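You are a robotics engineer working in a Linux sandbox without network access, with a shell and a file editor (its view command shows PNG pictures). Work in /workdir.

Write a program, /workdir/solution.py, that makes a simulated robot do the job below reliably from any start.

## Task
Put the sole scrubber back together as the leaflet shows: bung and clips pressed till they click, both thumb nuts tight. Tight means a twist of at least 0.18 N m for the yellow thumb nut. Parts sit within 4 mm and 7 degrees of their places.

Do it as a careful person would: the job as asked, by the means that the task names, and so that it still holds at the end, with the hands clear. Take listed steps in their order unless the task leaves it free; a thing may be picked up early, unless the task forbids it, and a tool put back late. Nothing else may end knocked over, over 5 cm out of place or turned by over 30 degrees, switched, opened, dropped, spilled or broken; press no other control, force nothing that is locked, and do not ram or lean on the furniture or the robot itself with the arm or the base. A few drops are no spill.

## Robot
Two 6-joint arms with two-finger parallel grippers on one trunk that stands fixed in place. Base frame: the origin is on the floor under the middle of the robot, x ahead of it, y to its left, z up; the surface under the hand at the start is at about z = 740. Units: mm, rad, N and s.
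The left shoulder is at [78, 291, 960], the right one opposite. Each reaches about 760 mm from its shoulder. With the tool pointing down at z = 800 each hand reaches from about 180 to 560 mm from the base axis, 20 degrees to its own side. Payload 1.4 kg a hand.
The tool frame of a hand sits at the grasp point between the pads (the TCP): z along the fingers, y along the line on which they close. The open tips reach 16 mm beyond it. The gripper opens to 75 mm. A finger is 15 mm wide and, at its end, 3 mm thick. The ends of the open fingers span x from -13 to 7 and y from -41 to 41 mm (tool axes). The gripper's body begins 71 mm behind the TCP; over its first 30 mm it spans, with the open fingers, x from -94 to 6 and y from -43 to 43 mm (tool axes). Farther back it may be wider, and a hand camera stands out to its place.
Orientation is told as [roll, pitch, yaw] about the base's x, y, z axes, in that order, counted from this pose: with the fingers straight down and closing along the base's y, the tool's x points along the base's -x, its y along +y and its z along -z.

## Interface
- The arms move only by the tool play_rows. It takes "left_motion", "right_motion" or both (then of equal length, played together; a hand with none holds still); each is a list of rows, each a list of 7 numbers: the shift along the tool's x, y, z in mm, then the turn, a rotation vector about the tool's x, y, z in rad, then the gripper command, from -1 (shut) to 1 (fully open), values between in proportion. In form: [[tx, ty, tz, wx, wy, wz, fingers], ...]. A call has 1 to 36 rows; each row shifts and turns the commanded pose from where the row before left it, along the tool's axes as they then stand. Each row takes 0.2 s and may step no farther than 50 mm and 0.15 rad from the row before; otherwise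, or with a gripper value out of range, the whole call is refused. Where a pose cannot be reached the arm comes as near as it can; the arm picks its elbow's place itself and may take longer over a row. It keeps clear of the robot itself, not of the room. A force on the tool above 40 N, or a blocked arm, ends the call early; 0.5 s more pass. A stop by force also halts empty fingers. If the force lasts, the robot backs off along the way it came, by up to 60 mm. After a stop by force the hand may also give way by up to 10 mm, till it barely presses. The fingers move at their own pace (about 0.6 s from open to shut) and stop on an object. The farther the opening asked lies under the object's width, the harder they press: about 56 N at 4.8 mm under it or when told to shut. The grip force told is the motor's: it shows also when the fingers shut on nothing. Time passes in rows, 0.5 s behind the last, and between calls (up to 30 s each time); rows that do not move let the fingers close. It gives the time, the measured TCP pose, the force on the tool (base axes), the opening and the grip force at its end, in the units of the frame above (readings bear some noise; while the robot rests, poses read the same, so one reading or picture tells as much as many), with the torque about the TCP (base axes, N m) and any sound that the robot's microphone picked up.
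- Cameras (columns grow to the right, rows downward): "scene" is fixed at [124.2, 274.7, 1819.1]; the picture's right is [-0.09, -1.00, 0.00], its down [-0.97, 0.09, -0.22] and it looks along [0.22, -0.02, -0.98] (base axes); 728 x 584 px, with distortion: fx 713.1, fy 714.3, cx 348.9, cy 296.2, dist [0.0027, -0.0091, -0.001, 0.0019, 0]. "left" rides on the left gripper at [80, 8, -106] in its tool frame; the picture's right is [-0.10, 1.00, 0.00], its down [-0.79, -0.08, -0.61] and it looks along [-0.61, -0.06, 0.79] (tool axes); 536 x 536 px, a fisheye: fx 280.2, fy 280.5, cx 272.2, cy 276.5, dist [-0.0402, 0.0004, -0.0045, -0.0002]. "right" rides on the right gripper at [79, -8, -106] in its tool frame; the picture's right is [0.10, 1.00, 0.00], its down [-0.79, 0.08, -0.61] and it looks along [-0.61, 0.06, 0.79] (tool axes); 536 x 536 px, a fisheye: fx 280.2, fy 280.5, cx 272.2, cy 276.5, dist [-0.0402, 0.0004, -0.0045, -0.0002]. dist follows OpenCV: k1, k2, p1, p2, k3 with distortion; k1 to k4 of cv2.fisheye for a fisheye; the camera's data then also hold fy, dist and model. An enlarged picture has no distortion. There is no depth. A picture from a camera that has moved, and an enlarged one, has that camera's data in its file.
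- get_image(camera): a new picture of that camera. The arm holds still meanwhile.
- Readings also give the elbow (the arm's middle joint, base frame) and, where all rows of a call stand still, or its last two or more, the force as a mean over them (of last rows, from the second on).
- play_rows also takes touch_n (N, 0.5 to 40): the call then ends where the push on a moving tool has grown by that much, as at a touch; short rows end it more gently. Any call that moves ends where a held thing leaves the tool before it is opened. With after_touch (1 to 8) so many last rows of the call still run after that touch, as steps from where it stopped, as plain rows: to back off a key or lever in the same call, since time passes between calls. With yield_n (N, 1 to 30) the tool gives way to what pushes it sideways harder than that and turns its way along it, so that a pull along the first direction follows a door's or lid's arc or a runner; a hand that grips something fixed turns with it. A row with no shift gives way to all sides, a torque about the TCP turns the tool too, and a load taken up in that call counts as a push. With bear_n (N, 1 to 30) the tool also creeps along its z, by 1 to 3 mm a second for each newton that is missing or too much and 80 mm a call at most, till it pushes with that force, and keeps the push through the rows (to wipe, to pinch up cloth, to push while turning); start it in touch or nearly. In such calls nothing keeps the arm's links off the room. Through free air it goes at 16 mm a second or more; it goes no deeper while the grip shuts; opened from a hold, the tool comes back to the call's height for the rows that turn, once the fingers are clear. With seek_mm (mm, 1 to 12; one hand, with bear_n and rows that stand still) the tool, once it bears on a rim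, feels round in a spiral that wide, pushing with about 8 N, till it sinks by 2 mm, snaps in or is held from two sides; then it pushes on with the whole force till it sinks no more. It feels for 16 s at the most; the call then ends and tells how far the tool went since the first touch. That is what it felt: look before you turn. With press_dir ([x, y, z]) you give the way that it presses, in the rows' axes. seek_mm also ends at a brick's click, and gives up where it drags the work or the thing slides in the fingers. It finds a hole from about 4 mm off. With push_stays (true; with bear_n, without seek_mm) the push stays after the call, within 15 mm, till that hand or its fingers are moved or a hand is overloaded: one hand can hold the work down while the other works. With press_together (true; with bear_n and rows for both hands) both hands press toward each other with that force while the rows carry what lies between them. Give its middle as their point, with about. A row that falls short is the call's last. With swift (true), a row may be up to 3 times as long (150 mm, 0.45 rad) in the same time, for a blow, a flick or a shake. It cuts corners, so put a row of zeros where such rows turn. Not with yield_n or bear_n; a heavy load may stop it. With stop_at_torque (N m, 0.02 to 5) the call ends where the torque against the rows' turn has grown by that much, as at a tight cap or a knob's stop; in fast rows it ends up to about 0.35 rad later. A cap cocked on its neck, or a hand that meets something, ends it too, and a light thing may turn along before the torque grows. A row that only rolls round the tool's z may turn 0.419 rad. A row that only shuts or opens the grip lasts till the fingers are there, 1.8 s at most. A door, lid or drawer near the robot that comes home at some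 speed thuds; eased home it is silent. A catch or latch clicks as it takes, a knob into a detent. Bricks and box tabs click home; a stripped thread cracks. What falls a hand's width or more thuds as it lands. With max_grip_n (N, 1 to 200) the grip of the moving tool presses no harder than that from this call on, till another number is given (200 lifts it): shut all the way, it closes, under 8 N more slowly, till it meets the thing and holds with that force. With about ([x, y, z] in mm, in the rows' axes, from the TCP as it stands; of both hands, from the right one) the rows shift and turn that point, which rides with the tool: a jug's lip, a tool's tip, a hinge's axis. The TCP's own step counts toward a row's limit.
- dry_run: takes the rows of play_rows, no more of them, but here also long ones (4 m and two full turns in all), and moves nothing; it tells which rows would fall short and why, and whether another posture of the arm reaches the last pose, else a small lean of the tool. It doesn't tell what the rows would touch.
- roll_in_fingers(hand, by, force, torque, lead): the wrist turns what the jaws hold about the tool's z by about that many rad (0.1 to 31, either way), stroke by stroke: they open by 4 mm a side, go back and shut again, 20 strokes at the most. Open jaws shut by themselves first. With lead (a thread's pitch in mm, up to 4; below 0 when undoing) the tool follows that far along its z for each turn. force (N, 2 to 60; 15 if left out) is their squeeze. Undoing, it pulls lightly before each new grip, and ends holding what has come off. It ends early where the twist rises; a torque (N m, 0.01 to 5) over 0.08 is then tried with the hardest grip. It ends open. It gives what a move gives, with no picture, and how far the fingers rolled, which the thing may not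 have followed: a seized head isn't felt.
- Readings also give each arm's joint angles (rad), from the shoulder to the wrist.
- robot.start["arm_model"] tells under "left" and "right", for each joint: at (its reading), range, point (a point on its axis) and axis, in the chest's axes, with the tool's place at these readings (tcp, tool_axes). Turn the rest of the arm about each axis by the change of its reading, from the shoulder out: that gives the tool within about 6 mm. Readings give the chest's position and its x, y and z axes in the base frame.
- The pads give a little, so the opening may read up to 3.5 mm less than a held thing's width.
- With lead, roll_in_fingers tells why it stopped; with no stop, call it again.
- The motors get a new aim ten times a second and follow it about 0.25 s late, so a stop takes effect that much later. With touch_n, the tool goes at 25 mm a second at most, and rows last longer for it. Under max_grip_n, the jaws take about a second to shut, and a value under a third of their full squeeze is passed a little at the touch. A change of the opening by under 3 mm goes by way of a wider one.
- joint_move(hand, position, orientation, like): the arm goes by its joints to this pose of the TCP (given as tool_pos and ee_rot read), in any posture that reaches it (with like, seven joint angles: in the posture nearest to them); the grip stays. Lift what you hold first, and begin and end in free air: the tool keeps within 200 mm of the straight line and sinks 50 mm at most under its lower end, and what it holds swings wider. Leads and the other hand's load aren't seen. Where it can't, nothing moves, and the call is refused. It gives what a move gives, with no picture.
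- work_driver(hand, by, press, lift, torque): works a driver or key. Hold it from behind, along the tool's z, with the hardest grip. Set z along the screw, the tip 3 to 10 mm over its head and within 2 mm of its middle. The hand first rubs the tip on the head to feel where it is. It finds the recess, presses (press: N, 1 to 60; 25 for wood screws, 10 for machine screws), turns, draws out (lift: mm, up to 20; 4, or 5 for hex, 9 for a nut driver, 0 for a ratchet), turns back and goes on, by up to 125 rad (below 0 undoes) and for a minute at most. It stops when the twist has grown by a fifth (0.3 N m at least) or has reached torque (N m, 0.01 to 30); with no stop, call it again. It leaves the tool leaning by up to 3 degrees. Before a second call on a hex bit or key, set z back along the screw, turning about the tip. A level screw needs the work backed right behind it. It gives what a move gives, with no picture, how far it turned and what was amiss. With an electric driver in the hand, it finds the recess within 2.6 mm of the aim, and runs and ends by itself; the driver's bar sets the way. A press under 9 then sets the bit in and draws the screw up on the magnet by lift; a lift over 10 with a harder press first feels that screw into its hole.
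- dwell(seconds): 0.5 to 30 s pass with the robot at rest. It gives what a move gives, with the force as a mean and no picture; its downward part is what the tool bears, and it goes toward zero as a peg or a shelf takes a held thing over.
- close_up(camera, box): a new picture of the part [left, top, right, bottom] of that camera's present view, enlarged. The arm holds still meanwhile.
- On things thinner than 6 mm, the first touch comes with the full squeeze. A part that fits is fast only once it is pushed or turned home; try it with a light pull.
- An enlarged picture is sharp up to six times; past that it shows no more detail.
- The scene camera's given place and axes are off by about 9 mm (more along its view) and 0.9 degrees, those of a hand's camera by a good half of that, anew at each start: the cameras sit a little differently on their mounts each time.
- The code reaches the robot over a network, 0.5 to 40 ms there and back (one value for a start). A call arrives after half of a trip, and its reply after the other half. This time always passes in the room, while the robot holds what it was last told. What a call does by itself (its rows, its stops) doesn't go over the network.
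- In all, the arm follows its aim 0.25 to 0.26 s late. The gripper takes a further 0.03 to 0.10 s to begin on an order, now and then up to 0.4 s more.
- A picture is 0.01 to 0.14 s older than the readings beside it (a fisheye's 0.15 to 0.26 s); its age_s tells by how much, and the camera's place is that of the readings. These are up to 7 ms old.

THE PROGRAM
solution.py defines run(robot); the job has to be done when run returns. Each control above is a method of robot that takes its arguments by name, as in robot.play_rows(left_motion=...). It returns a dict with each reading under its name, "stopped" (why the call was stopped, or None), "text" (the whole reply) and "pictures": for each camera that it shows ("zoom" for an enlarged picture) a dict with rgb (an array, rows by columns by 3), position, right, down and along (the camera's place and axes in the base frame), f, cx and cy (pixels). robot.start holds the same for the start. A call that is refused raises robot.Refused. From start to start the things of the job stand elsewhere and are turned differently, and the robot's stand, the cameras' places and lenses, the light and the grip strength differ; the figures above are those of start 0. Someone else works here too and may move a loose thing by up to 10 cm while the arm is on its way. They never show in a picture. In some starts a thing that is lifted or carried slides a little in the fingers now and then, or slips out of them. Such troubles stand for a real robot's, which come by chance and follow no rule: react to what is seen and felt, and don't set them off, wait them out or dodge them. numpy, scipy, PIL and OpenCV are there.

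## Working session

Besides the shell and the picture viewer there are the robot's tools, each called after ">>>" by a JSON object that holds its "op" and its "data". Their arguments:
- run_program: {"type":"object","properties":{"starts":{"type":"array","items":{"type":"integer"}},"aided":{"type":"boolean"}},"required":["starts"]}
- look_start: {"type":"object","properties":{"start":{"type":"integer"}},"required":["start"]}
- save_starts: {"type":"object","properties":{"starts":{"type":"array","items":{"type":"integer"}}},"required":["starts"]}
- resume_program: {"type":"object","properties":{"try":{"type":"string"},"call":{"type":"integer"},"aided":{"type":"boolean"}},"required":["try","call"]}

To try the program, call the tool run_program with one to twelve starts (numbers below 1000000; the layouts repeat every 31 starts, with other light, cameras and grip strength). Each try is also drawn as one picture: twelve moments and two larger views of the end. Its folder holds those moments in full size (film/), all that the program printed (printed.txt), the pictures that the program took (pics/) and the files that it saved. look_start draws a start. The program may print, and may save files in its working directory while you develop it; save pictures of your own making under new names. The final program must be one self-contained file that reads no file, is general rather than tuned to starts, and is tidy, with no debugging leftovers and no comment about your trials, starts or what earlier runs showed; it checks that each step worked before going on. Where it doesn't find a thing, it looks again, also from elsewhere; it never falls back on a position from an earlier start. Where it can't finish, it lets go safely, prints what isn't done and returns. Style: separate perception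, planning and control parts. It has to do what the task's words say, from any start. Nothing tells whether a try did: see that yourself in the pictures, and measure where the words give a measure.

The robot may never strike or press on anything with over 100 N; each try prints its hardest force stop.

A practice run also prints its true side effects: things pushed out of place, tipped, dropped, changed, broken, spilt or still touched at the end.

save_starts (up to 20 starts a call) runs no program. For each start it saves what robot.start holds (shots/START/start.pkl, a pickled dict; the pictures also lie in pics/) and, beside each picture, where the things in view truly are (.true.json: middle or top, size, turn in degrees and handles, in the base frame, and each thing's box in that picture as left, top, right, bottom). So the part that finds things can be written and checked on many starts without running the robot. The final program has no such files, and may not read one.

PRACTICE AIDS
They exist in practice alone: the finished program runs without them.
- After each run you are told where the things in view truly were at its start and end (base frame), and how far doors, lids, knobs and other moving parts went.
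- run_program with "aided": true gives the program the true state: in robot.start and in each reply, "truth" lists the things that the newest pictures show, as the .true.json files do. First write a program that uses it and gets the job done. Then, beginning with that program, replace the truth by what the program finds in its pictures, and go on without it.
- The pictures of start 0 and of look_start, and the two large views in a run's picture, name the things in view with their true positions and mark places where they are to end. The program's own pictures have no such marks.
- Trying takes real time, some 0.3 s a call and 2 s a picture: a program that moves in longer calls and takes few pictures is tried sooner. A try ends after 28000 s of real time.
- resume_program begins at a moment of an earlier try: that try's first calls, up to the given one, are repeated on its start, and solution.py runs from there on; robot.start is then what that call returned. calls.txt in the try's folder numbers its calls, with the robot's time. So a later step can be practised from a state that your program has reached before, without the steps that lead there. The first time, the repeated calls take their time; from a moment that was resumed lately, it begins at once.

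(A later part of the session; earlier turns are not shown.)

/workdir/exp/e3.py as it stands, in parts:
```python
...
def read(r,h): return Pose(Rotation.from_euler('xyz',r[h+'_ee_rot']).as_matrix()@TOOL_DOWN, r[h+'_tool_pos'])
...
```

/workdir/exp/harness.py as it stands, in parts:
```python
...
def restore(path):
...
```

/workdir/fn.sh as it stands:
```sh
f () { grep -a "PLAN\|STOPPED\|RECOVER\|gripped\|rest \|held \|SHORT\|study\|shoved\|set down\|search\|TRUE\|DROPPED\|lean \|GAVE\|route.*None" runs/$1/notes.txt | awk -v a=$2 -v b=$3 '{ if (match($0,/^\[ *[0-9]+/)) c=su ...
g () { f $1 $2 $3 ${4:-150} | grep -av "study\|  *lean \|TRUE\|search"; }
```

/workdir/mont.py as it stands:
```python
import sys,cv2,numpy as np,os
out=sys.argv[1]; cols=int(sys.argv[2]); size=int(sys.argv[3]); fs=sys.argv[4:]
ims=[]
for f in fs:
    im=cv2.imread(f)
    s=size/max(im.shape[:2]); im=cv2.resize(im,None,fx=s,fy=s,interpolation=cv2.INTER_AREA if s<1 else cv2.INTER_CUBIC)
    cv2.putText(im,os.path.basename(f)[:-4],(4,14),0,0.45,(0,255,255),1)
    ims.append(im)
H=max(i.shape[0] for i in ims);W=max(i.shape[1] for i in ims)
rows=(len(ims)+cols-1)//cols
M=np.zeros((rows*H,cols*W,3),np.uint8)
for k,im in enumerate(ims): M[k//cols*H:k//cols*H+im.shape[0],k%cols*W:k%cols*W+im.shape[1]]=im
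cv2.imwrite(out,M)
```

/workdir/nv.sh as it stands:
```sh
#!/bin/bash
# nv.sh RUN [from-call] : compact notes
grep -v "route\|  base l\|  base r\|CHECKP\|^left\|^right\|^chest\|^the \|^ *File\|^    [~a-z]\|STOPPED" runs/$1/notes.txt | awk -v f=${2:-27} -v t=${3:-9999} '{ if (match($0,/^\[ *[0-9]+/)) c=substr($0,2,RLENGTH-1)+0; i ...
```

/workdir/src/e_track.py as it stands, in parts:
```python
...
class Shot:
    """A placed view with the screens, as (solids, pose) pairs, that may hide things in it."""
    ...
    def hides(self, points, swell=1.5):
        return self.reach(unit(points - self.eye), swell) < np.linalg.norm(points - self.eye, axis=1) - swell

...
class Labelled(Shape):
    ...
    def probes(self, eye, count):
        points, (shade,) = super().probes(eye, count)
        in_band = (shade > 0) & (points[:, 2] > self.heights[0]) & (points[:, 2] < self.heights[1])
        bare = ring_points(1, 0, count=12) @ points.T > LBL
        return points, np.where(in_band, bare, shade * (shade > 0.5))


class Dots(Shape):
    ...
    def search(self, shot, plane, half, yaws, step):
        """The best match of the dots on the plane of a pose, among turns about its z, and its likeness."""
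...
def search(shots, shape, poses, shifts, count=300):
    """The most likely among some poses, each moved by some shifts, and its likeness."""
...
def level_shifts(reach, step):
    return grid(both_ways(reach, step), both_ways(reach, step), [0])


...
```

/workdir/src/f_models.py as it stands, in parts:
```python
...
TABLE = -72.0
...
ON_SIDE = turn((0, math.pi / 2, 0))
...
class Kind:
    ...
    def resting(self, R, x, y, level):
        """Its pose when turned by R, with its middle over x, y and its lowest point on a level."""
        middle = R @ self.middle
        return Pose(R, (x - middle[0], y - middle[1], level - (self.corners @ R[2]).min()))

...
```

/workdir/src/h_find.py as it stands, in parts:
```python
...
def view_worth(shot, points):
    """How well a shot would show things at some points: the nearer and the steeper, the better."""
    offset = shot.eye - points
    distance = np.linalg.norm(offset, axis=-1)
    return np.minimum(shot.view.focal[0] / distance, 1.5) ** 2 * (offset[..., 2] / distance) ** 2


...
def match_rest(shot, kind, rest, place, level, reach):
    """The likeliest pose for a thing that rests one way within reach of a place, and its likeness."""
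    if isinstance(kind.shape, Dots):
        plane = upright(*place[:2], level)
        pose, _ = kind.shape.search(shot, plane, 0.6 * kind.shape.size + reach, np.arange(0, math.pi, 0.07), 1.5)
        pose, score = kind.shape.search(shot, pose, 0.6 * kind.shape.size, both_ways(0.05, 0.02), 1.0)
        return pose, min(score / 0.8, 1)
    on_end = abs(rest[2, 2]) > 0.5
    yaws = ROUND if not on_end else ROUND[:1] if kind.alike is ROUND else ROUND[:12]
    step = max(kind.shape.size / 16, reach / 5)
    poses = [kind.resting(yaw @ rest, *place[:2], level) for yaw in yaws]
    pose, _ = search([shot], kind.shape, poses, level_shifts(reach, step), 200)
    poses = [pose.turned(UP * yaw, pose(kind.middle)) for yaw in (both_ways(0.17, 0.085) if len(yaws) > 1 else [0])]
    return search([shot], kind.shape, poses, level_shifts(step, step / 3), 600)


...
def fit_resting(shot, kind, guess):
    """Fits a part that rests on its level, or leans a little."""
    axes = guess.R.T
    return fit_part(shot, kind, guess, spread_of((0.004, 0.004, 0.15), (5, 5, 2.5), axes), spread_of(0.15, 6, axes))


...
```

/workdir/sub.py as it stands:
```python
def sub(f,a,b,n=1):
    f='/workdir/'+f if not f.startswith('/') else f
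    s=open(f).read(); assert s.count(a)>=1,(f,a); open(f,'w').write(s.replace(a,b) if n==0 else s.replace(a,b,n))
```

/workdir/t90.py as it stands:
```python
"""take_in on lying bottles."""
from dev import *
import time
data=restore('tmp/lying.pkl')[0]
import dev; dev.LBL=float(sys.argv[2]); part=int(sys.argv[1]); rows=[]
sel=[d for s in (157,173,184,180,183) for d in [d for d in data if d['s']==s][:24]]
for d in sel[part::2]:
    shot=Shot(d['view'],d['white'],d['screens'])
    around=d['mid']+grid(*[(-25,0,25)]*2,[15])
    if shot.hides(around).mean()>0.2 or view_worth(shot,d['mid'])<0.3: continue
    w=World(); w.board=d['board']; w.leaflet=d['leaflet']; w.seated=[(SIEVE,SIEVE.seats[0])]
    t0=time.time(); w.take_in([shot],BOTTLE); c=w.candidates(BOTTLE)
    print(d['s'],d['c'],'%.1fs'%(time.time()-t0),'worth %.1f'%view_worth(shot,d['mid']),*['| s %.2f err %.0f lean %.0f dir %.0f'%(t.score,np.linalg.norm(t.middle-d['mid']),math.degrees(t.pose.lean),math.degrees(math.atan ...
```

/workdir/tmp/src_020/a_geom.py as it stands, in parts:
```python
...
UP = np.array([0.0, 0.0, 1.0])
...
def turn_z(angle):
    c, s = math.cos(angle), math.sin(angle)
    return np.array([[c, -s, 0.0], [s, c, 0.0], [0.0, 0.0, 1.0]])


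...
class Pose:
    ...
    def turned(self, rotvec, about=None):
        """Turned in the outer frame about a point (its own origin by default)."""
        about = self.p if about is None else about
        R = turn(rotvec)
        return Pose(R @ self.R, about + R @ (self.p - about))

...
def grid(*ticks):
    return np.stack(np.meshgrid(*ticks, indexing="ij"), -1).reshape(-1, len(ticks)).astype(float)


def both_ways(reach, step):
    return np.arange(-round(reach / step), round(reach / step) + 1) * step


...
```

View /workdir/tmp/o.jpg

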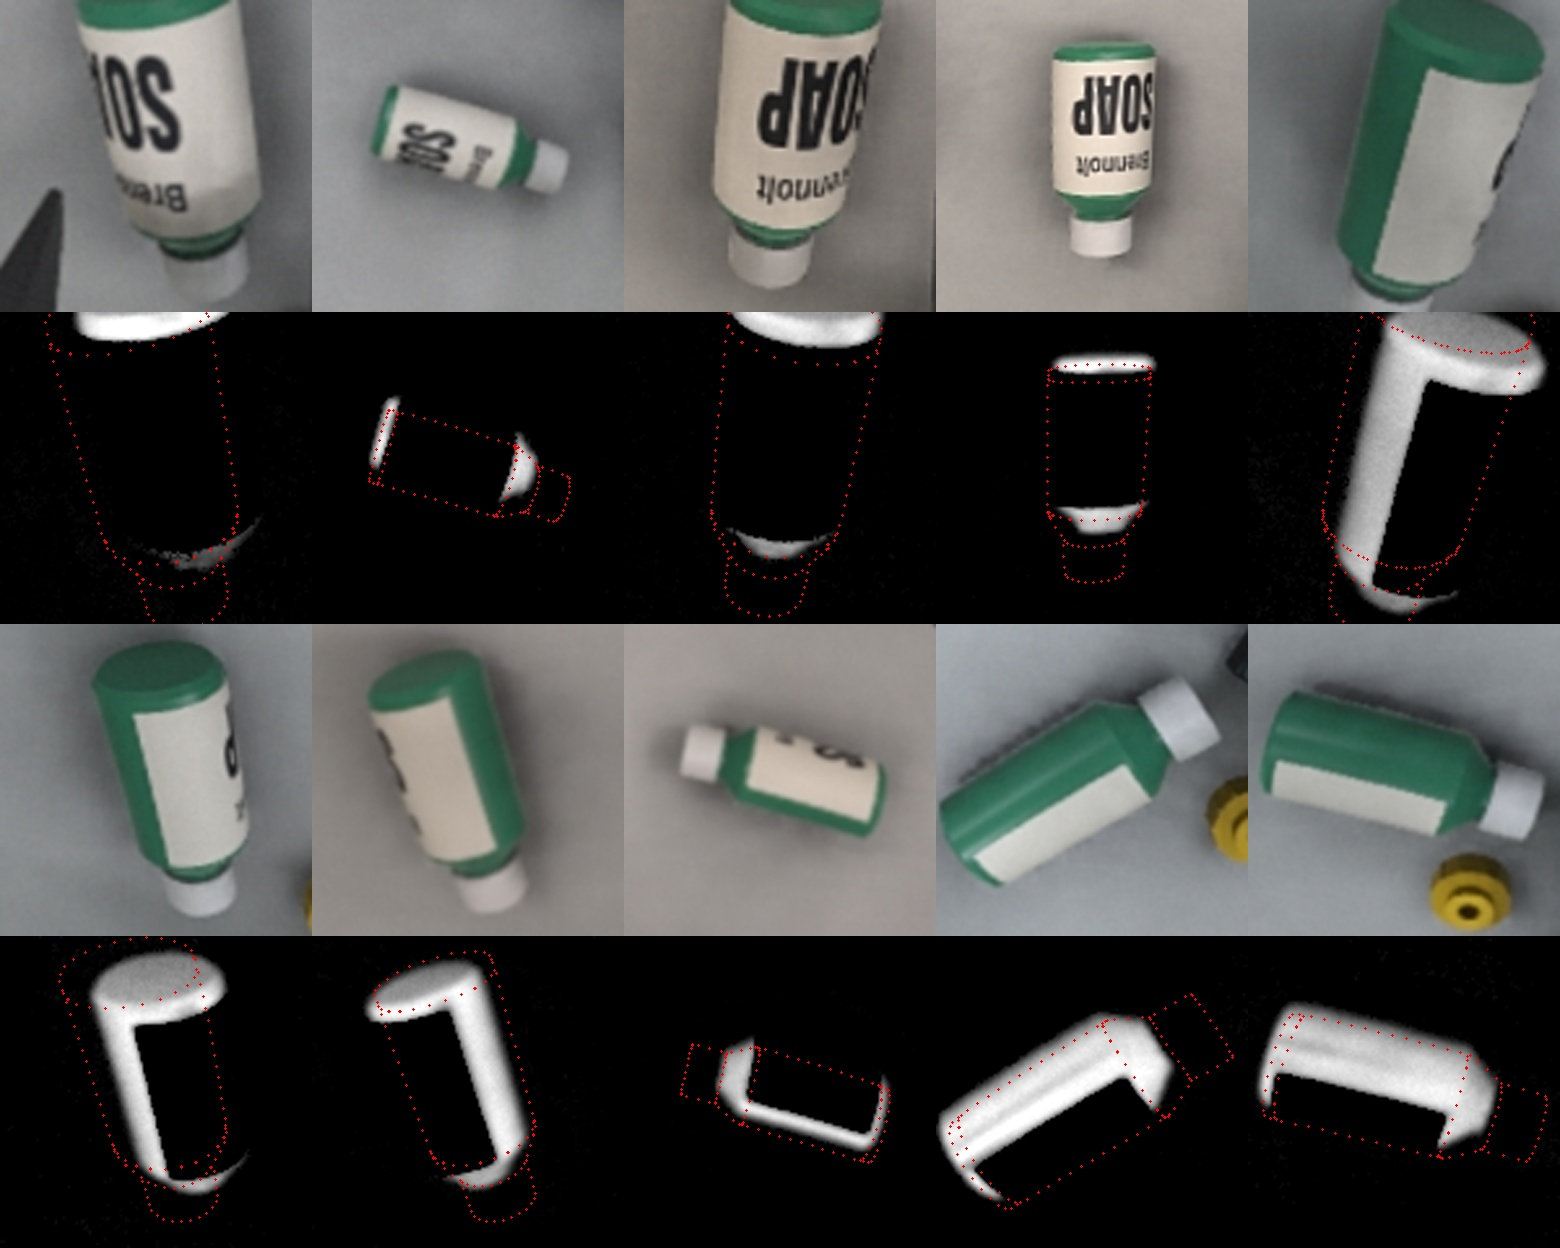

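```bash
cd /workdir; cat > t92.py <<'E'
from dev import *
import dev; dev.LBL=2
data=restore('tmp/lying.pkl')[0]
D={157:153,173:90,180:108,183:127,184:120}
sel=[d for s in (157,173,184,180,183) for d in [d for d in data if d['s']==s][:24]]
kind=BOTTLE
for d in sel[int(sys.argv[1])::2]:
    shot=Shot(d['view'],d['white'],d['screens'])
    around=d['mid']+grid(*[(-25,0,25)]*2,[15])
    if shot.hides(around).mean()>0.2 or view_worth(shot,d['mid'])<0.3: continue
    row=[]
    for flip in (0,180):
        poses=[kind.resting(turn_z(math.radians(15*round(D[d['s']]/15)+flip+k))@ON_SIDE,*d['mid'][:2],TABLE) for k in (-15,0,15)]
        step=6
        pose,s0=search([shot],kind.shape,poses,level_shifts(30,step),400)
        poses=[pose.turned(UP*yaw,pose(kind.middle)) for yaw in both_ways(0.17,0.085)]
        pose,s1=search([shot],kind.shape,poses,level_shifts(step,step/3),1500)
        fit=fit_resting(shot,kind,pose)
        row+=[s0,s1,fit.share,search([shot],kind.shape,[fit.pose],np.zeros((1,3)),1500)[1]]
    print(d['s'],d['c'],np.array(row[:4]),np.array(row[4:]),np.array(row[:4])-row[4:])
E
(python3 t92.py 0 > tmp/a0 2>&1 & python3 t92.py 1 > tmp/a1 2>&1; wait); sort -k1,1n -k2,2n tmp/a0 tmp/a1 | awk 'NR%2'
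```

```text
157 530 [0.85 0.86 0.7  0.86] [0.7  0.79 0.47 0.73] [0.15 0.07 0.23 0.13]
157 569 [0.87 0.88 0.65 0.86] [0.82 0.83 0.31 0.82] [0.05 0.05 0.34 0.04]
157 579 [0.79 0.87 0.68 0.87] [0.71 0.77 0.46 0.75] [0.08 0.1  0.22 0.12]
157 620 [0.84 0.87 0.71 0.85] [0.73 0.8  0.46 0.79] [0.11 0.07 0.25 0.06]
157 643 [0.86 0.88 0.64 0.87] [0.85 0.85 0.33 0.84] [0.01 0.03 0.31 0.03]
157 663 [0.87 0.88 0.68 0.88] [0.79 0.81 0.41 0.83] [0.07 0.07 0.26 0.05]
157 676 [0.9  0.91 0.79 0.9 ] [0.77 0.82 0.59 0.79] [0.13 0.09 0.2  0.11]
173 546 [0.71 0.79 0.87 0.79] [0.83 0.81 0.64 0.8 ] [-0.12 -0.03  0.24 -0.02]
173 560 [0.74 0.81 0.49 0.8 ] [0.52 0.6  0.59 0.61] [ 0.22  0.21 -0.1   0.2 ]
173 591 [0.65 0.67 0.84 0.68] [0.86 0.82 0.62 0.81] [-0.21 -0.16  0.22 -0.13]
173 597 [0.71 0.75 0.86 0.74] [0.82 0.85 0.63 0.86] [-0.11 -0.11  0.23 -0.12]
173 606 [0.58 0.75 0.78 0.76] [0.65 0.65 0.44 0.62] [-0.06  0.09  0.34  0.14]
173 615 [0.72 0.81 0.58 0.8 ] [0.51 0.59 0.51 0.59] [0.21 0.21 0.06 0.21]
173 649 [0.66 0.76 0.81 0.76] [0.75 0.73 0.56 0.71] [-0.1   0.04  0.26  0.05]
180 618 [0.74 0.75 0.85 0.75] [0.68 0.72 0.22 0.69] [0.06 0.03 0.63 0.06]
180 673 [0.62 0.71 0.89 0.74] [0.81 0.85 0.64 0.85] [-0.19 -0.14  0.24 -0.11]
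180 679 [0.66 0.74 0.88 0.73] [0.83 0.85 0.62 0.84] [-0.17 -0.1   0.27 -0.11]
180 691 [0.73 0.73 0.64 0.74] [0.66 0.7  0.16 0.68] [0.08 0.03 0.48 0.06]
180 713 [0.82 0.79 0.75 0.79] [0.6  0.74 0.25 0.72] [0.22 0.06 0.5  0.08]
180 726 [0.68 0.76 0.92 0.78] [0.78 0.83 0.68 0.82] [-0.09 -0.07  0.24 -0.04]
180 738 [0.67 0.76 0.74 0.76] [0.66 0.68 0.27 0.62] [0.01 0.08 0.47 0.13]
183 512 [0.79 0.84 0.69 0.84] [0.71 0.79 0.47 0.78] [0.08 0.04 0.22 0.06]
183 519 [0.72 0.78 0.78 0.78] [0.69 0.79 0.5  0.77] [ 0.03 -0.01  0.28  0.  ]
183 539 [0.61 0.78 0.84 0.8 ] [0.77 0.84 0.58 0.85] [-0.15 -0.06  0.26 -0.05]
183 545 [0.72 0.84 0.84 0.8 ] [0.77 0.87 0.61 0.83] [-0.05 -0.03  0.23 -0.03]
183 579 [0.65 0.7  0.84 0.77] [0.67 0.76 0.45 0.7 ] [-0.02 -0.06  0.39  0.07]
183 587 [0.67 0.76 0.79 0.77] [0.72 0.85 0.59 0.84] [-0.05 -0.09  0.2  -0.08]
183 593 [0.66 0.77 0.85 0.76] [0.74 0.84 0.62 0.82] [-0.08 -0.07  0.23 -0.06]
184 926 [0.73 0.83 0.86 0.85] [0.85 0.88 0.58 0.88] [-0.11 -0.05  0.28 -0.04]
184 936 [0.83 0.9  0.7  0.89] [0.7  0.76 0.46 0.72] [0.13 0.14 0.24 0.17]
184 974 [0.79 0.87 0.59 0.87] [0.83 0.86 0.49 0.82] [-0.04  0.    0.1   0.05]
184 985 [0.72 0.84 0.81 0.85] [0.58 0.56 0.34 0.53] [0.14 0.28 0.47 0.31]
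184 1025 [0.82 0.86 0.73 0.86] [0.87 0.9  0.4  0.91] [-0.05 -0.04  0.32 -0.05]
184 1031 [0.72 0.79 0.79 0.79] [0.76 0.83 0.57 0.8 ] [-0.04 -0.04  0.22 -0.01]
184 1056 [0.68 0.84 0.77 0.86] [0.69 0.7  0.49 0.69] [-0.01  0.14  0.27  0.17]
```

```bash
cd /workdir; PYTHONPATH=. python3 - <<'E'
from sub import sub
sub('src/e_track.py',"points.T > LBL","points.T > 2")
sub('src/e_track.py',"np.where(in_band, bare, shade * (shade > 0.5))","np.where(in_band, bare, shade > 0.5).astype(float)")
sub('src/h_find.py','''    poses = [kind.resting(yaw @ rest, *place[:2], level) for yaw in yaws]
    pose, _ = search([shot], kind.shape, poses, level_shifts(reach, step), 200)
    poses = [pose.turned(UP * yaw, pose(kind.middle)) for yaw in (both_ways(0.17, 0.085) if len(yaws) > 1 else [0])]
    return search([shot], kind.shape, poses, level_shifts(step, step / 3), 600)
''','''
    def refined(poses, shifts):
        pose, _ = search([shot], kind.shape, poses, shifts, 300)
        poses = [pose.turned(UP * yaw, pose(kind.middle)) for yaw in (both_ways(0.17, 0.085) if len(yaws) > 1 else [0])]
        return search([shot], kind.shape, poses, level_shifts(step, step / 3), 900)

    pose, score = refined([kind.resting(yaw @ rest, *place[:2], level) for yaw in yaws], level_shifts(reach, step))
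    if on_end or score < 0.6:
        return pose, score
    along = np.outer(both_ways(0.45 * kind.shape.size, step / 2), pose.R[:, 2])
    both = (pose, score), refined([pose.turned(UP * math.pi, pose(kind.middle))], along)
    pose, _ = max(both, key=lambda found: found[1] + fit_resting(shot, kind, found[0]).share)
    return pose, max(map(score_of, both))
''')
E
r(){ (python3 t90.py 0 $1 > tmp/a0 2>&1 & python3 t90.py 1 $1 > tmp/a1 2>&1; wait); sort -k1,1n -k2,2n tmp/a0 tmp/a1; }; r 0 > tmp/b0; awk '$10>9 || NF!=14 || $8<0.75' tmp/b0; wc -l tmp/b0; awk '{s+=$8;t+=$3;n++}END{print s/n,t/n}' tmp/b0
```

```text
173 560 1.4s worth 0.7 | s 0.74 err 7 lean 90 dir 90
173 569 3.0s worth 0.6 | s 0.74 err 5 lean 90 dir 90
173 594 2.7s worth 0.9 | s 0.76 err 7 lean 90 dir 90 | s 0.69 err 64 lean 90 dir 90
173 597 2.2s worth 0.3 | s 0.79 err 7 lean 90 dir 90 | s 0.70 err 63 lean 0 dir 0
173 606 3.0s worth 0.8 | s 0.72 err 7 lean 90 dir 90 | s 0.71 err 64 lean 90 dir 85
180 618 1.9s worth 0.7 | s 0.71 err 5 lean 90 dir 110
180 676 2.3s worth 1.0 | s 0.73 err 6 lean 90 dir 110 | s 0.71 err 65 lean 90 dir 100
180 691 1.0s worth 0.9 | s 0.62 err 6 lean 90 dir 109
180 723 2.1s worth 0.9 | s 0.74 err 5 lean 90 dir 110
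180 738 2.3s worth 0.6 | s 0.74 err 4 lean 90 dir 110
183 519 1.9s worth 0.7 | s 0.74 err 5 lean 90 dir 125
183 539 1.1s worth 1.2 | s 0.80 err 10 lean 90 dir 125
183 579 2.6s worth 0.6 | s 0.73 err 5 lean 90 dir 125
183 582 1.0s worth 0.5 | s 0.79 err 19 lean 90 dir -55
183 587 1.4s worth 1.6 | s 0.82 err 10 lean 90 dir 125
183 590 1.9s worth 1.2 | s 0.74 err 6 lean 90 dir 125
184 929 2.6s worth 0.7 | s 0.73 err 2 lean 90 dir 120
184 1022 2.7s worth 0.6 | s 0.68 err 3 lean 90 dir 125
184 1025 1.5s worth 0.7 | s 0.86 err 4 lean 90 dir 120 | s 0.68 err 58 lean 0 dir 0
69 tmp/b0
0.782754 2.01304
```

```bash
cd /workdir; (python3 t51.py $(seq 0 30) > tmp/r51 2>&1 &) ; . ./fn.sh; g 022_start155 300 480 130 | head -70
```

```text
305 PLAN clip [ 200. -132. -58.4] cost 0.1 ('left', 15, 48.0) [ 66. -39. 0.]
305 PLAN clip [ 81.3 -128.6 -63.4 ] cost 7.5 ('right', 'askew', 48) [ 153.0 -128.4 -63.4 ]
311 rest clip share 0.8 178 [ 0.0 -0.0 0.3] [ 0.9 1.5 -2.3]
320 gripped 26.8 of 28 [0.3 0.5 1.1] 56.2
328 held clip share 0.7 105 [0.3 0.5 0.1] [ 0.1 -0.3 2.6]
390 held clip share 0.7 109 [-0.0 -0.0 0.0] [-0.0 -0.0 -0.0]
452 held clip share 0.7 106 [ 0. -0.0 -0.0] [ 0.0 -0. 0. ]
471 PLAN clip [ 81.3 -128.6 -63.4 ] cost 6.7 ('right', 'askew', 48) [ 211.7 -125.2 -63.4 ]
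477 rest clip share 0.7 121 [-0.0 0.0 -0.2] [-1.4 -0.0 -1. ]
```

```bash
cd /workdir; cat nw.sh; WW=150 ./nw.sh 022_start155 160 470 | grep -av "base\|route\|CHECK" | head -90; ls runs/022_start155/dbg | grep held
```

```text
#!/bin/bash
# nw.sh RUN from to : very compact notes
W=400 ./nv.sh $1 $2 $3 | grep -v "believed\|TEXT \['\]\|study\|at part\|SEEK end\|changed by as much" | sed -e 's/ M \[.*short[^]]*\]//' -e 's/^\[ *\([0-9]*\) [0-9]*s\]/\1/' -e 's/Hold(yaw=//' -e 's/, .stopped in row.*//' -e 's/the [a-z]* tool went since the first touch/went/' | awk '!(/TRUE/ && /\[74[09]\.0/)' | cut -c1-${WW:-130}
164 done sieve share 1.00 amount 200 [0.16 0.06 0.03] [-1.42 1.08 -0.01]
164 TRUE [ -4.6 -31.84 -26.58] yaw 180 tilt 0 [778.0, 794.0]
164 PLAN roller brush [-293.65 50. -39.9 ] cost 0.2 ('left', 15, 67.0) [ 0. -39. 8.]
168 rest roller brush share 0.69 amount 80 [ 0.26 3.21 -1.13] [-1.15 0.13 1.75]
177 gripped 46.5 of 47 [ 0.13 -0.39 1.05] 55.1
184 DROPPED roller brush [-308.27 -102.22 52.81]
184 search roller brush [-300. -102. -68.] 35
187 roller brush [-264. -135.] yaw 140 lean 0 s 0.91;
187 PLAN roller brush [-264.24 -135.17 -48.9 ] cost 0.1 ('left', 15, 67.0) [ 0. -39. 8.]
191 rest roller brush share 0.72 amount 86 [0.01 0.01 1.78] [-1.61 0.42 1.11]
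196 gripped 46.3 of 47 [ 0.29 0.92 -0.02] 55.9
204 held roller brush share 0.71 amount 78 [-0.14 -0.26 0.36] [-2.64 0.05 0.97]
208 settled off [ 0.44 -0.33 17.23] rot [ 0.03 -0.12 0.03] F [0.3, -0.2, -0.5] []
210 entered off [ 2.46 1.33 11.17] rot [ 0.39 -0.53 -0.02] F [-0.1, 0.7, 4.6] []
222 settled off [ 0.03 -0.05 16.45] rot [-0.08 0.01 0.02] F [0.7, 0.0, -2.2] []
224 entered off [-0.62 0.62 5.13] rot [ 0.31 -0.1 0.02] F [0.3, 1.2, -0.1] []
226 pressed 3 off [-0.67 0.5 1.75] rot [ 0.22 -0.07 0.02] F [-0.3, 1.7, 5.4] []
233 done roller brush share 0.76 amount 78 [ 0.01 0.07 -0.1 ] [-0.1 0.21 0.01]
233 TRUE [ -2.56 -31. 7.67] yaw 1 tilt 1 [796.0, 844.0]
233 PLAN axle clip [ 188.89 -110. -58.45] cost 0.2 ('left', 15, 48.0) [ 66. -39. 0.]
233 PLAN axle clip [216. 130.43 -58.45] cost 2.3 ('right', 38, 37.0) [ 110. -132. -72.]
237 rest axle clip share 0.71 amount 162 [-0.02 -0. 0.89] [ 1.04 0.38 -1.2 ]
242 gripped 26.9 of 28 [ 0.85 -0.08 0.52] 55.9
249 DROPPED axle clip [ 195.76 -133.32 3.03]
249 search axle clip [ 180. -122. -68.] 36
252 axle clip [ 183. -137.] yaw 15 lean 0 s 0.89; [216. 130.] yaw 35 lean 0 s 0.87;
252 PLAN axle clip [ 183.11 -136.68 -58.45] cost 0.1 ('left', 15, 48.0) [ 66. -39. 0.]
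252 PLAN axle clip [216. 130.43 -58.45] cost 2.3 ('right', 38, 37.0) [ 110. -132. -72.]
256 rest axle clip share 0.76 amount 168 [-0.51 1.53 2.98] [ 1.31 0.78 -1.92]
261 gripped 26.9 of 28 [ 0.98 -0.8 0.44] 56.0
268 DROPPED axle clip [ 169.12 -131.89 0.06]
268 search axle clip [ 180. -122. -68.] 36
271 axle clip [216. 130.] yaw 35 lean 0 s 0.87; [ 81. -129.] yaw 175 lean 90 s 0.83;
271 PLAN axle clip [216. 130.43 -58.45] cost 1.7 ('right', 38, 37.0) [ 200. -132. -72.]
271 PLAN axle clip [ 81.36 -128.68 -63.4 ] cost 6.6 ('right', 'askew', 48) [ 211.73 -125.23 -63.4 ]
277 rest axle clip share 0.93 amount 141 [0.02 0.02 1.46] [-1.04 0.61 -1.59]
286 gripped 15.7 of 17 [-0.38 -0.2 1.29] 55.8
294 held axle clip share 0.94 amount 92 [-0.29 -0.3 0. ] [ 0.76 -1.39 1.13]
300 set down, lean 0 for 0 off [-2.89 1.33 -0.98] rot [0.58 0.49 0.1 ] F [0.5, -0.6, 3.0] []
305 PLAN axle clip [ 200. -132. -58.45] cost 0.1 ('left', 15, 48.0) [ 66. -39. 0.]
305 PLAN axle clip [ 81.36 -128.68 -63.4 ] cost 7.5 ('right', 'askew', 48) [ 153.09 -128.49 -63.4 ]
311 rest axle clip share 0.83 amount 178 [ 0.01 -0.01 0.34] [ 0.98 1.51 -2.31]
320 gripped 26.8 of 28 [0.36 0.57 1.13] 56.2
328 held axle clip share 0.77 amount 105 [0.31 0.57 0.18] [ 0.12 -0.39 2.62]
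336 settled off [ 0.59 1.86 23.05] rot [0.41 0.01 0.03] F [0.1, 0.3, 0.7] []
338 entered off [-2.25 1.05 13.48] rot [0.16 0.13 0.01] F [0.7, -0.3, 2.0] []
350 settled off [ 0.17 0.63 22.57] rot [ 0.04 -0. 0.01] F [3.9, -1.6, 0.0] []
352 entered off [-2.4 -1.13 16.66] rot [ 0.05 -0.08 -0.03] F [0.3, -0.2, 8.1] []
364 settled off [ 0.46 1.22 21.43] rot [ 0.22 -0.11 0.03] F [-0.6, -0.6, -0.4] []
366 entered off [-2.1 -0.61 16.87] rot [ 0.08 -0.04 -0.04] F [0.9, -0.1, 9.1] []
378 settled off [ 0.2 -1.41 22.03] rot [-0.33 -0.18 0.02] F [-0.4, 0.6, -0.3] []
380 entered off [-0.7 3.28 16.76] rot [ 0.26 -0.33 -0.09] F [1.4, -0.5, 8.0] []
390 held axle clip share 0.79 amount 109 [-0.02 -0.02 0.01] [-0.08 -0.03 -0.02]
398 settled off [ 0.43 1.56 23.95] rot [ 0.01 0.01 -0.1 ] F [-1.6, 1.1, -1.4] []
400 entered off [-1.66 -0.97 16.33] rot [ 0.29 -0.04 0.04] F [0.0, -0.1, 7.4] []
412 settled off [ 0.05 -0.63 21.47] rot [-0.11 -0.02 -0.12] F [-1.8, 1.0, -0.3] []
414 entered off [-1.44 -1.58 16.09] rot [ 0.4 -0.31 0.23] F [0.4, 1.1, 6.9] []
426 settled off [ 1.67 3.93 24.47] rot [ 0.71 -0.2 -0.19] F [1.0, 0.5, 0.0] []
428 entered off [-2.28 4.17 16.22] rot [ 0.4 -0.22 -0.21] F [0.2, -0.2, 6.3] []
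440 settled off [-0.78 -0.94 20.06] rot [-0.24 0.29 0.03] F [3.4, -0.7, -1.4] []
442 entered off [-3.62 2.05 16.15] rot [ 0.3 0.06 -0.13] F [0.4, -0.7, 6.2] []
452 held axle clip share 0.77 amount 106 [ 0. -0.01 -0.01] [ 0.02 -0. 0. ]
460 settled off [-0.05 -0.32 21.46] rot [-0.21 -0.03 0.02] F [0.0, -0.2, -0.1] []
462 entered off [-3.49 0.66 6.88] rot [ 0.19 -0.12 0.07] F [0.1, 0.0, 0.4] []
464 TEXT ['heard: snap']
464 pressed 3 off [ 2.7 0.09 -1.34] rot [ 0.27 0.24 -0.2 ] F [0.9, -0.2, 3.1] ['snap']
079_023_held.jpg
145_034_held.jpg
204_044_held.jpg
294_058_held.jpg
328_062_held.jpg
390_064_held.jpg
452_066_held.jpg
490_072_held.jpg
524_076_held.jpg
562_082_held.jpg
625_092_held.jpg
709_104_held.jpg
```

```bash
cd /workdir; cat > t93.py <<'E'
import re,glob,collections,sys
import numpy as np
H=collections.defaultdict(list)
for f in sorted(glob.glob('runs/0[12][092]_*/notes.txt')):
    if f[5:8] not in ('019','020','022'): continue
    kind=None; L=open(f,errors='ignore').read().split('\n')
    for i,l in enumerate(L):
        m=re.search(r'  held (\w+ )?(\w+) share',l)
        if m: kind=(m[1] or '')+m[2]
        m=re.search(r'entered off \[([^\]]*)\].* F \[([^\]]*)\]',l)
        if m:
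            o=np.array(m[1].split(),float); F=np.array(m[2].split(','),float)
            nxt=[x for x in L[i+1:i+6] if 'pressed' in x or 'settled' in x]
            H[kind].append((o[2],F[2],bool(nxt and 'pressed' in nxt[0]),f[5:8]+f[14:17],l[1:5]))
for k,v in H.items():
    print(k,len(v),'pressed',sum(x[2] for x in v))
    print('  ',' '.join('%.1f%s/%.0f'%(x[0],'*' if x[2] else '',x[1]) for x in sorted(v)))
E
python3 t93.py
```

```text
drain bung 79 pressed 79
   -0.1*/4 0.1*/4 0.2*/3 0.2*/2 0.8*/6 1.1*/6 1.2*/3 1.2*/3 1.2*/4 1.3*/3 1.3*/4 1.4*/3 1.4*/4 1.4*/2 1.4*/4 1.4*/3 1.5*/4 1.6*/5 1.6*/4 1.7*/4 1.7*/4 1.7*/2 1.9*/3 1.9*/5 2.0*/2 2.1*/3 2.4*/3 2.5*/3 4.0*/6 4.1*/7 4.2*/7 4.7*/8 5.0*/7 5.1*/7 5.1*/5 5.1*/6 5.2*/6 5.2*/7 5.4*/4 5.5*/6 5.5*/3 5.6*/4 5.6*/4 5.7*/7 5.7*/5 5.7*/5 5.8*/3 5.9*/7 5.9*/3 5.9*/6 5.9*/6 6.0*/6 6.0*/4 6.1*/4 6.1*/6 6.2*/4 6.2*/5 6.2*/4 6.2*/5 6.3*/4 6.3*/8 6.3*/3 6.3*/7 6.4*/3 6.4*/6 6.6*/4 6.7*/6 6.9*/2 7.3*/7 7.3*/6 7.3*/8 7.4*/4 7.4*/7 7.4*/6 7.5*/4 7.8*/6 8.1*/7 8.1*/7 8.2*/8
sieve 37 pressed 34
   21.9*/-1 22.0*/0 22.4*/-1 22.4*/-0 22.4*/-0 22.6*/1 22.7*/-1 22.8*/-1 22.8*/0 23.1*/-1 23.2*/-0 23.2*/0 23.2*/1 23.2*/0 23.3*/-0 23.3*/1 23.4*/-1 23.5*/-0 24.0*/-1 24.1*/-1 24.3*/-1 24.3*/-1 24.5*/-1 24.5*/-0 24.6*/-1 24.6*/0 24.8*/-1 25.2*/-0 25.6*/-0 25.7*/-1 25.8*/0 26.6*/-0 27.7*/0 28.2*/-0 35.5/3 35.6/3 35.8/3
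roller brush 65 pressed 35
   2.6*/-2 2.7*/1 2.9*/-1 3.0*/0 3.1*/1 3.1*/0 3.5*/-0 3.5*/-1 3.8*/-0 3.9*/-0 3.9*/-0 3.9*/0 3.9*/0 4.0*/-0 4.2*/1 4.3*/-1 4.3*/1 4.6*/1 4.7*/0 5.0*/-1 5.1*/-1 5.1*/-0 5.4*/0 5.5*/0 5.5*/1 5.8*/2 5.9*/-1 6.0*/-0 6.1*/0 6.5*/0 6.7*/0 6.7*/2 7.4*/1 7.8*/2 7.9*/4 8.2/0 8.3/3 8.4/2 8.6/1 8.6/2 8.7/3 8.8/3 9.0/2 9.1/2 9.1/0 9.5/3 9.6/1 9.6/5 9.7/4 9.7/5 9.9/4 10.2/5 10.3/4 10.4/3 10.4/4 10.5/5 10.7/4 10.7/0 11.0/5 11.1/4 11.2/5 11.4/3 11.5/4 11.5/4 14.1/6
axle clip 117 pressed 79
   3.1*/0 4.3*/-1 4.3*/-0 4.8*/1 5.0*/1 5.2*/1 5.5*/1 5.6*/2 5.7*/0 5.7*/-0 5.7*/2 5.7*/1 5.8*/2 5.8*/0 6.0*/1 6.0*/0 6.0*/1 6.3*/0 6.4*/0 6.4*/2 6.4*/2 6.4*/2 6.5*/0 6.5*/1 6.5*/1 6.6*/-0 6.7*/1 6.8*/1 6.8*/0 6.9*/1 6.9*/1 6.9*/0 6.9*/1 6.9*/1 7.0*/1 7.0*/2 7.2*/1 7.2*/-0 7.2*/0 7.2*/0 7.2*/1 7.3*/2 7.4*/1 7.4*/1 7.4*/2 7.5*/1 7.5*/2 7.5*/2 7.6*/2 7.6*/0 7.6*/1 7.7*/1 7.7*/1 7.7*/1 7.7*/1 7.9*/1 7.9*/1 7.9*/1 7.9*/1 8.3*/2 8.4*/1 8.4*/2 8.5*/2 8.5*/1 8.5*/1 8.7*/1 8.7*/1 8.8*/0 8.8*/1 8.8*/2 8.8*/1 8.8*/1 8.8*/0 9.0*/1 9.0*/2 9.1*/1 9.2*/1 9.3*/1 9.9*/0 11.3/1 13.0/5 13.5/2 13.7/2 15.4/2 16.1/7 16.1/6 16.2/6 16.3/7 16.3/6 16.4/7 16.5/8 16.5/8 16.6/6 16.6/6 16.7/6 16.7/8 16.8/6 16.8/8 16.8/8 16.8/7 16.9/9 16.9/6 16.9/8 17.0/9 17.1/8 17.1/6 17.2/8 17.3/6 17.3/8 17.3/6 17.3/8 17.6/10 17.6/8 17.7/6 17.8/7 17.8/5 18.0/5
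side brush 70 pressed 57
   50.2*/4 52.1*/0 53.6*/4 53.9*/0 54.2*/0 54.4*/1 54.5*/1 54.6*/1 54.7*/4 54.8*/-0 54.9*/0 54.9*/1 55.1*/1 55.2*/0 55.2*/-0 55.2*/4 55.6*/1 55.7*/1 55.7*/0 55.7*/1 55.8*/5 55.9*/0 56.1*/0 56.1*/0 56.1*/-0 56.2*/-0 56.3*/1 56.5*/1 56.5*/1 56.6*/1 56.7*/1 56.8*/1 56.8*/1 56.8*/1 57.0*/-0 57.2*/-0 57.3*/0 57.3*/0 57.4*/1 57.4*/0 57.6*/0 57.8*/1 57.8*/-0 57.8*/0 57.8*/0 57.9*/-0 57.9*/1 58.0*/1 58.2*/0 58.4*/0 58.4*/0 58.9*/0 59.4*/0 59.8*/1 60.0*/0 60.1*/0 60.2*/0 67.2/2 67.6/1 67.9/6 67.9/5 68.1/3 68.4/7 68.5/5 68.6/6 68.6/6 68.8/3 69.1/4 69.1/3 69.1/4
thumb nut 66 pressed 49
   -0.7*/2 -0.3*/4 -0.0*/5 0.1*/1 0.2*/3 0.2*/1 0.3*/4 0.3*/7 0.3*/5 0.4*/4 0.4*/4 0.5*/2 0.5*/6 0.5*/2 0.5*/4 0.5*/2 0.6*/3 0.6*/4 0.6*/3 0.6*/5 0.6*/4 0.7*/4 0.7*/4 0.7*/0 0.7*/4 0.7*/7 0.8*/3 0.8*/3 0.8*/4 0.8*/2 0.8*/4 0.9*/5 0.9*/4 0.9*/4 0.9*/3 1.0*/4 1.1*/1 1.1*/4 1.1*/3 1.2*/4 1.3*/4 1.3*/5 1.3*/5 1.4*/4 1.5*/6 1.6*/0 2.0*/6 2.4*/2 2.7*/3 4.8/1 4.8/5 5.2/8 5.3/6 5.3/8 5.4/3 5.6/6 5.6/8 5.9/3 5.9/2 6.1/6 6.1/7 6.1/3 6.2/4 6.3/3 6.7/7 7.0/6
soap bottle 37 pressed 25
   9.0*/1 9.1*/0 9.2*/0 9.2*/1 9.2*/0 9.3*/1 9.3*/0 9.5*/0 9.6*/0 9.6*/1 9.6*/0 9.7*/0 9.8*/1 9.8*/-0 9.9*/-0 10.1*/-0 10.4*/0 10.7*/1 10.8*/-0 10.9*/0 11.5*/1 12.0*/0 12.1*/1 12.4*/1 12.7*/1 22.8/6 22.9/4 22.9/7 22.9/5 23.1/6 23.2/4 23.2/5 23.3/5 23.3/5 23.4/4 23.4/6 23.6/7
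```

```bash
cd /workdir; for a in "179 385 470" "184 560 640"; do set -- $a; echo == $a; WW=170 ./nw.sh 022_start$1 $2 $3 | grep -av "base\|route\|CHECK" | head -40; done
```

```text
== 179 385 470
387 rest axle clip share 0.87 amount 163 [-0.82 -0.04 0.69] [-0.43 -0.37 0.68]
387 lean 90 [(90, np.float64(0.87), np.float64(1.94), np.float64(0.4)), (90, np.float64(0.87), np.float64(1.94), np.float64(0.4)), (4, np.float64(0.62), np.float64(1.33),
387 TRUE [-69.88 -39.12 15.4 ] yaw 0 tilt 0 [812.0, 839.0]
394 gripped 26.6 of 28 [1.12 0.74 0.32] 51.6
402 held axle clip share 0.69 amount 107 [ 0.64 -4.78 0.42] [ 1.04 -0.49 -0.94]
410 settled off [-0.54 0.25 21.84] rot [ 0.12 0.16 -0.03] F [0.0, -0.3, -0.6] []
412 entered off [-2.84 0.29 8.52] rot [-0.18 0.12 -0.13] F [0.4, -0.7, 0.9] []
414 TEXT ['heard: snap']
414 pressed 3 off [ 0.8 -0.66 -0.55] rot [-0.01 -0.06 -0. ] F [1.9, 3.0, 3.2] ['snap']
421 done axle clip share 0.82 amount 36 [-0.22 0.01 -0. ] [-0.03 -0.13 -0.19]
421 TRUE [-69.73 -39.18 15.38] yaw 0 tilt 0 [812.0, 839.0]
421 TRUE [ 62.27 -38.25 15.38] yaw 180 tilt 0 [812.0, 839.0]
421 PLAN side brush [338.15 49.25 -44.5 ] cost 0.3 ('right', 30, 75.0) [85. 50.25 4. ]
421 PLAN side brush [ 64.7 123.45 -44.5 ] cost 3.4 ('left', 'askew', 75) [ 80. -132. -72.]
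425 rest side brush share 0.62 amount 133 [ 0.01 -0.01 2.08] [0. 2.01 0.83]
432 gripped 54.4 of 55 [0.68 0.59 0.17] 52.4
440 held side brush share 0.20 amount 44 [13.65 6.9 -0.08] [ 0.11 -0.74 -14.82]
448 settled off [ 16.23 -24.56 65.7 ] rot [-5.07 -3.46 -0.1 ] F [-7.0, -4.3, 1.6] []
450 entered off [ 16.96 -25.94 50.22] rot [-5.84 -3.85 -0.11] F [-5.9, -2.6, 3.8] []
452 pressed 3 off [ 18.33 -28.23 19.34] rot [-6.01 -3.89 -0.21] F [-10.8, -6.7, 17.8] []
454 pressed 10 off [ 17.27 -29.66 17.84] rot [-6.16 -4. -0.1 ] F [-14.2, -10.0, 22.2] []
464 held side brush share 0.18 amount 42 [14.6 7.57 0.07] [ -0.89 0.85 -15.2 ]
== 184 560 640
562 side brush [231. 183.] yaw 145 lean 90 s 0.87;
565 overview 0.96 227 [ 0.01 0.01 0.02 -20.12 8.07 20.34]
565 search side brush [200. -22. -68.] 12
568 side brush [237. 189.] yaw 0 lean 0 s 0.89;
568 search side brush [-20. -22. -29.] 8
571 side brush [233. 189.] yaw 0 lean 0 s 0.89;
571 search side brush [-340. 38. -59.] 17
574 side brush [233. 189.] yaw 0 lean 0 s 0.89;
574 search side brush [420. 138. -68.] 14
579 side brush [239. 191.] yaw 0 lean 0 s 0.79;
579 search side brush [-220. -162. -68.] 1
584 side brush [233. 186.] yaw 0 lean 0 s 0.88; [126. 96.] yaw 0 lean 0 s 0.68;
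584 search side brush [-520. 118. -68.] 13
587 side brush [233. 186.] yaw 0 lean 0 s 0.88; [126. 96.] yaw 0 lean 0 s 0.68;
587 search side brush [-120. 98. -68.] 1
592 side brush [233. 186.] yaw 0 lean 0 s 0.88; [-28. -28.] yaw 80 lean 90 s 0.68; [126. 96.] yaw 0 lean 0 s 0.68;
592 search side brush [ 20. -42. -29.] 6
595 side brush [234. 184.] yaw 0 lean 0 s 0.88; [-28. -28.] yaw 80 lean 90 s 0.68; [126. 96.] yaw 0 lean 0 s 0.68;
595 search side brush [ 60. 98. -68.] 7
598 side brush [234. 184.] yaw 0 lean 0 s 0.88; [-28. -28.] yaw 80 lean 90 s 0.68; [126. 96.] yaw 0 lean 0 s 0.68;
598 search side brush [ 240. -222. -68.] 2
601 side brush [235. 185.] yaw 0 lean 0 s 0.87; [-28. -28.] yaw 80 lean 90 s 0.68; [126. 96.] yaw 0 lean 0 s 0.68;
601 PLAN side brush [234.9 184.85 -44.5 ] cost 0.3 ('right', 38, 75.0) [85. 50.25 4. ]
601 PLAN side brush [-27.7 -27.75 -4.88] cost inf None None
607 rest side brush share 0.57 amount 117 [ 0.01 -0.06 2.42] [-1. 0.23 2.7 ]
616 gripped 56.2 of 55 [ 0.01 -0.76 1.03] 52.0
624 held side brush share 0.43 amount 54 [-0.05 -0.03 0. ] [-0.21 0.12 0.82]
632 settled off [ 0.91 0.69 71.42] rot [ 0.09 0.02 -0.18] F [-0.2, -0.3, -0.6] []
634 entered off [-4.42 5.01 68.59] rot [ 1.79 0.85 -0.09] F [2.2, 1.5, 6.2] []
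```

```bash
cd /workdir; WW=200 ./nw.sh 022_start179 421 560 | grep -av "base\|route\|CHECK" | head -50; ls runs/022_start179/dbg | awk -F_ '$1>=425 && $1<=520'; python3 mont.py tmp/o.jpg 4 400 $(ls runs/022_start179/dbg/* | awk -F'[/_]' '$5>=425 && $5<=500' | head -12)
```

```text
421 done axle clip share 0.82 amount 36 [-0.22 0.01 -0. ] [-0.03 -0.13 -0.19]
421 TRUE [-69.73 -39.18 15.38] yaw 0 tilt 0 [812.0, 839.0]
421 TRUE [ 62.27 -38.25 15.38] yaw 180 tilt 0 [812.0, 839.0]
421 PLAN side brush [338.15 49.25 -44.5 ] cost 0.3 ('right', 30, 75.0) [85. 50.25 4. ]
421 PLAN side brush [ 64.7 123.45 -44.5 ] cost 3.4 ('left', 'askew', 75) [ 80. -132. -72.]
425 rest side brush share 0.62 amount 133 [ 0.01 -0.01 2.08] [0. 2.01 0.83]
432 gripped 54.4 of 55 [0.68 0.59 0.17] 52.4
440 held side brush share 0.20 amount 44 [13.65 6.9 -0.08] [ 0.11 -0.74 -14.82]
448 settled off [ 16.23 -24.56 65.7 ] rot [-5.07 -3.46 -0.1 ] F [-7.0, -4.3, 1.6] []
450 entered off [ 16.96 -25.94 50.22] rot [-5.84 -3.85 -0.11] F [-5.9, -2.6, 3.8] []
452 pressed 3 off [ 18.33 -28.23 19.34] rot [-6.01 -3.89 -0.21] F [-10.8, -6.7, 17.8] []
454 pressed 10 off [ 17.27 -29.66 17.84] rot [-6.16 -4. -0.1 ] F [-14.2, -10.0, 22.2] []
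464 held side brush share 0.18 amount 42 [14.6 7.57 0.07] [ -0.89 0.85 -15.2 ]
472 settled off [ 16.39 -24.95 66.06] rot [-5.25 -3.55 -0.1 ] F [-3.7, -2.8, 2.1] []
474 entered off [ 16.84 -26.14 53.56] rot [-5.53 -3.6 -0.04] F [-6.4, -3.0, 4.2] []
476 pressed 3 off [ 18.73 -29.06 19.65] rot [-6.59 -4.27 -0.18] F [-10.4, -6.8, 18.7] []
478 pressed 10 off [ 18.74 -29.94 18.17] rot [-6.75 -4.46 -0.14] F [-13.9, -7.4, 22.6] []
488 held side brush share 0.18 amount 42 [14.7 7.63 0.09] [ -0.92 0.99 -15.14]
496 settled off [ 16.7 -24.84 66.11] rot [-5.29 -3.57 -0.03] F [-6.0, -3.9, 2.4] []
498 entered off [ 17.15 -25.37 55.83] rot [-5.48 -3.68 -0.07] F [-8.5, -6.0, 4.6] []
500 pressed 3 off [ 18.67 -28.83 19.87] rot [-6.97 -4.87 -0.19] F [-11.8, -8.3, 19.5] []
502 pressed 10 off [ 18.29 -30.08 18.42] rot [-7.48 -5.24 -0.08] F [-16.1, -10.3, 22.7] []
510 TEXT ['stopped in row 17 (right hand): the force on the tool passed its limit at 40 N (the readings are from after the stop)']
510 RECOVER right 54.4 [ 45.66 -100.65 49.49]
517 held side brush share 0.40 amount 85 [ 3.69 6.42 -0.1 ] [ 0.16 -0.13 -17.94]
521 held side brush share 0.39 amount 81 [ 0.01 0. -0. ] [0.26 0.02 0.07]
529 set down, lean 0 for 0 off [-3.82 2.33 2.98] rot [0.57 0.89 0.08] F [-1.7, -0.5, 4.0] []
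534 PLAN side brush [ 80. -162. -44.5] cost 0.1 ('left', 22, 75.0) [-85. 50.25 4. ]
534 PLAN side brush [ 64.7 123.45 -44.5 ] cost 3.0 ('left', 'askew', 75) [-430. -72. -72.]
540 rest side brush share 0.62 amount 131 [-0.03 -0.02 2. ] [0.09 0.73 0.98]
553 gripped 54.4 of 55 [ 1.13 -0.29 0.16] 52.0
425_080_rest.jpg
439_081_base.jpg
440_082_held.jpg
463_083_base.jpg
464_084_held.jpg
487_085_base.jpg
488_086_held.jpg
516_087_base.jpg
517_088_held.jpg
520_089_base.jpg
```

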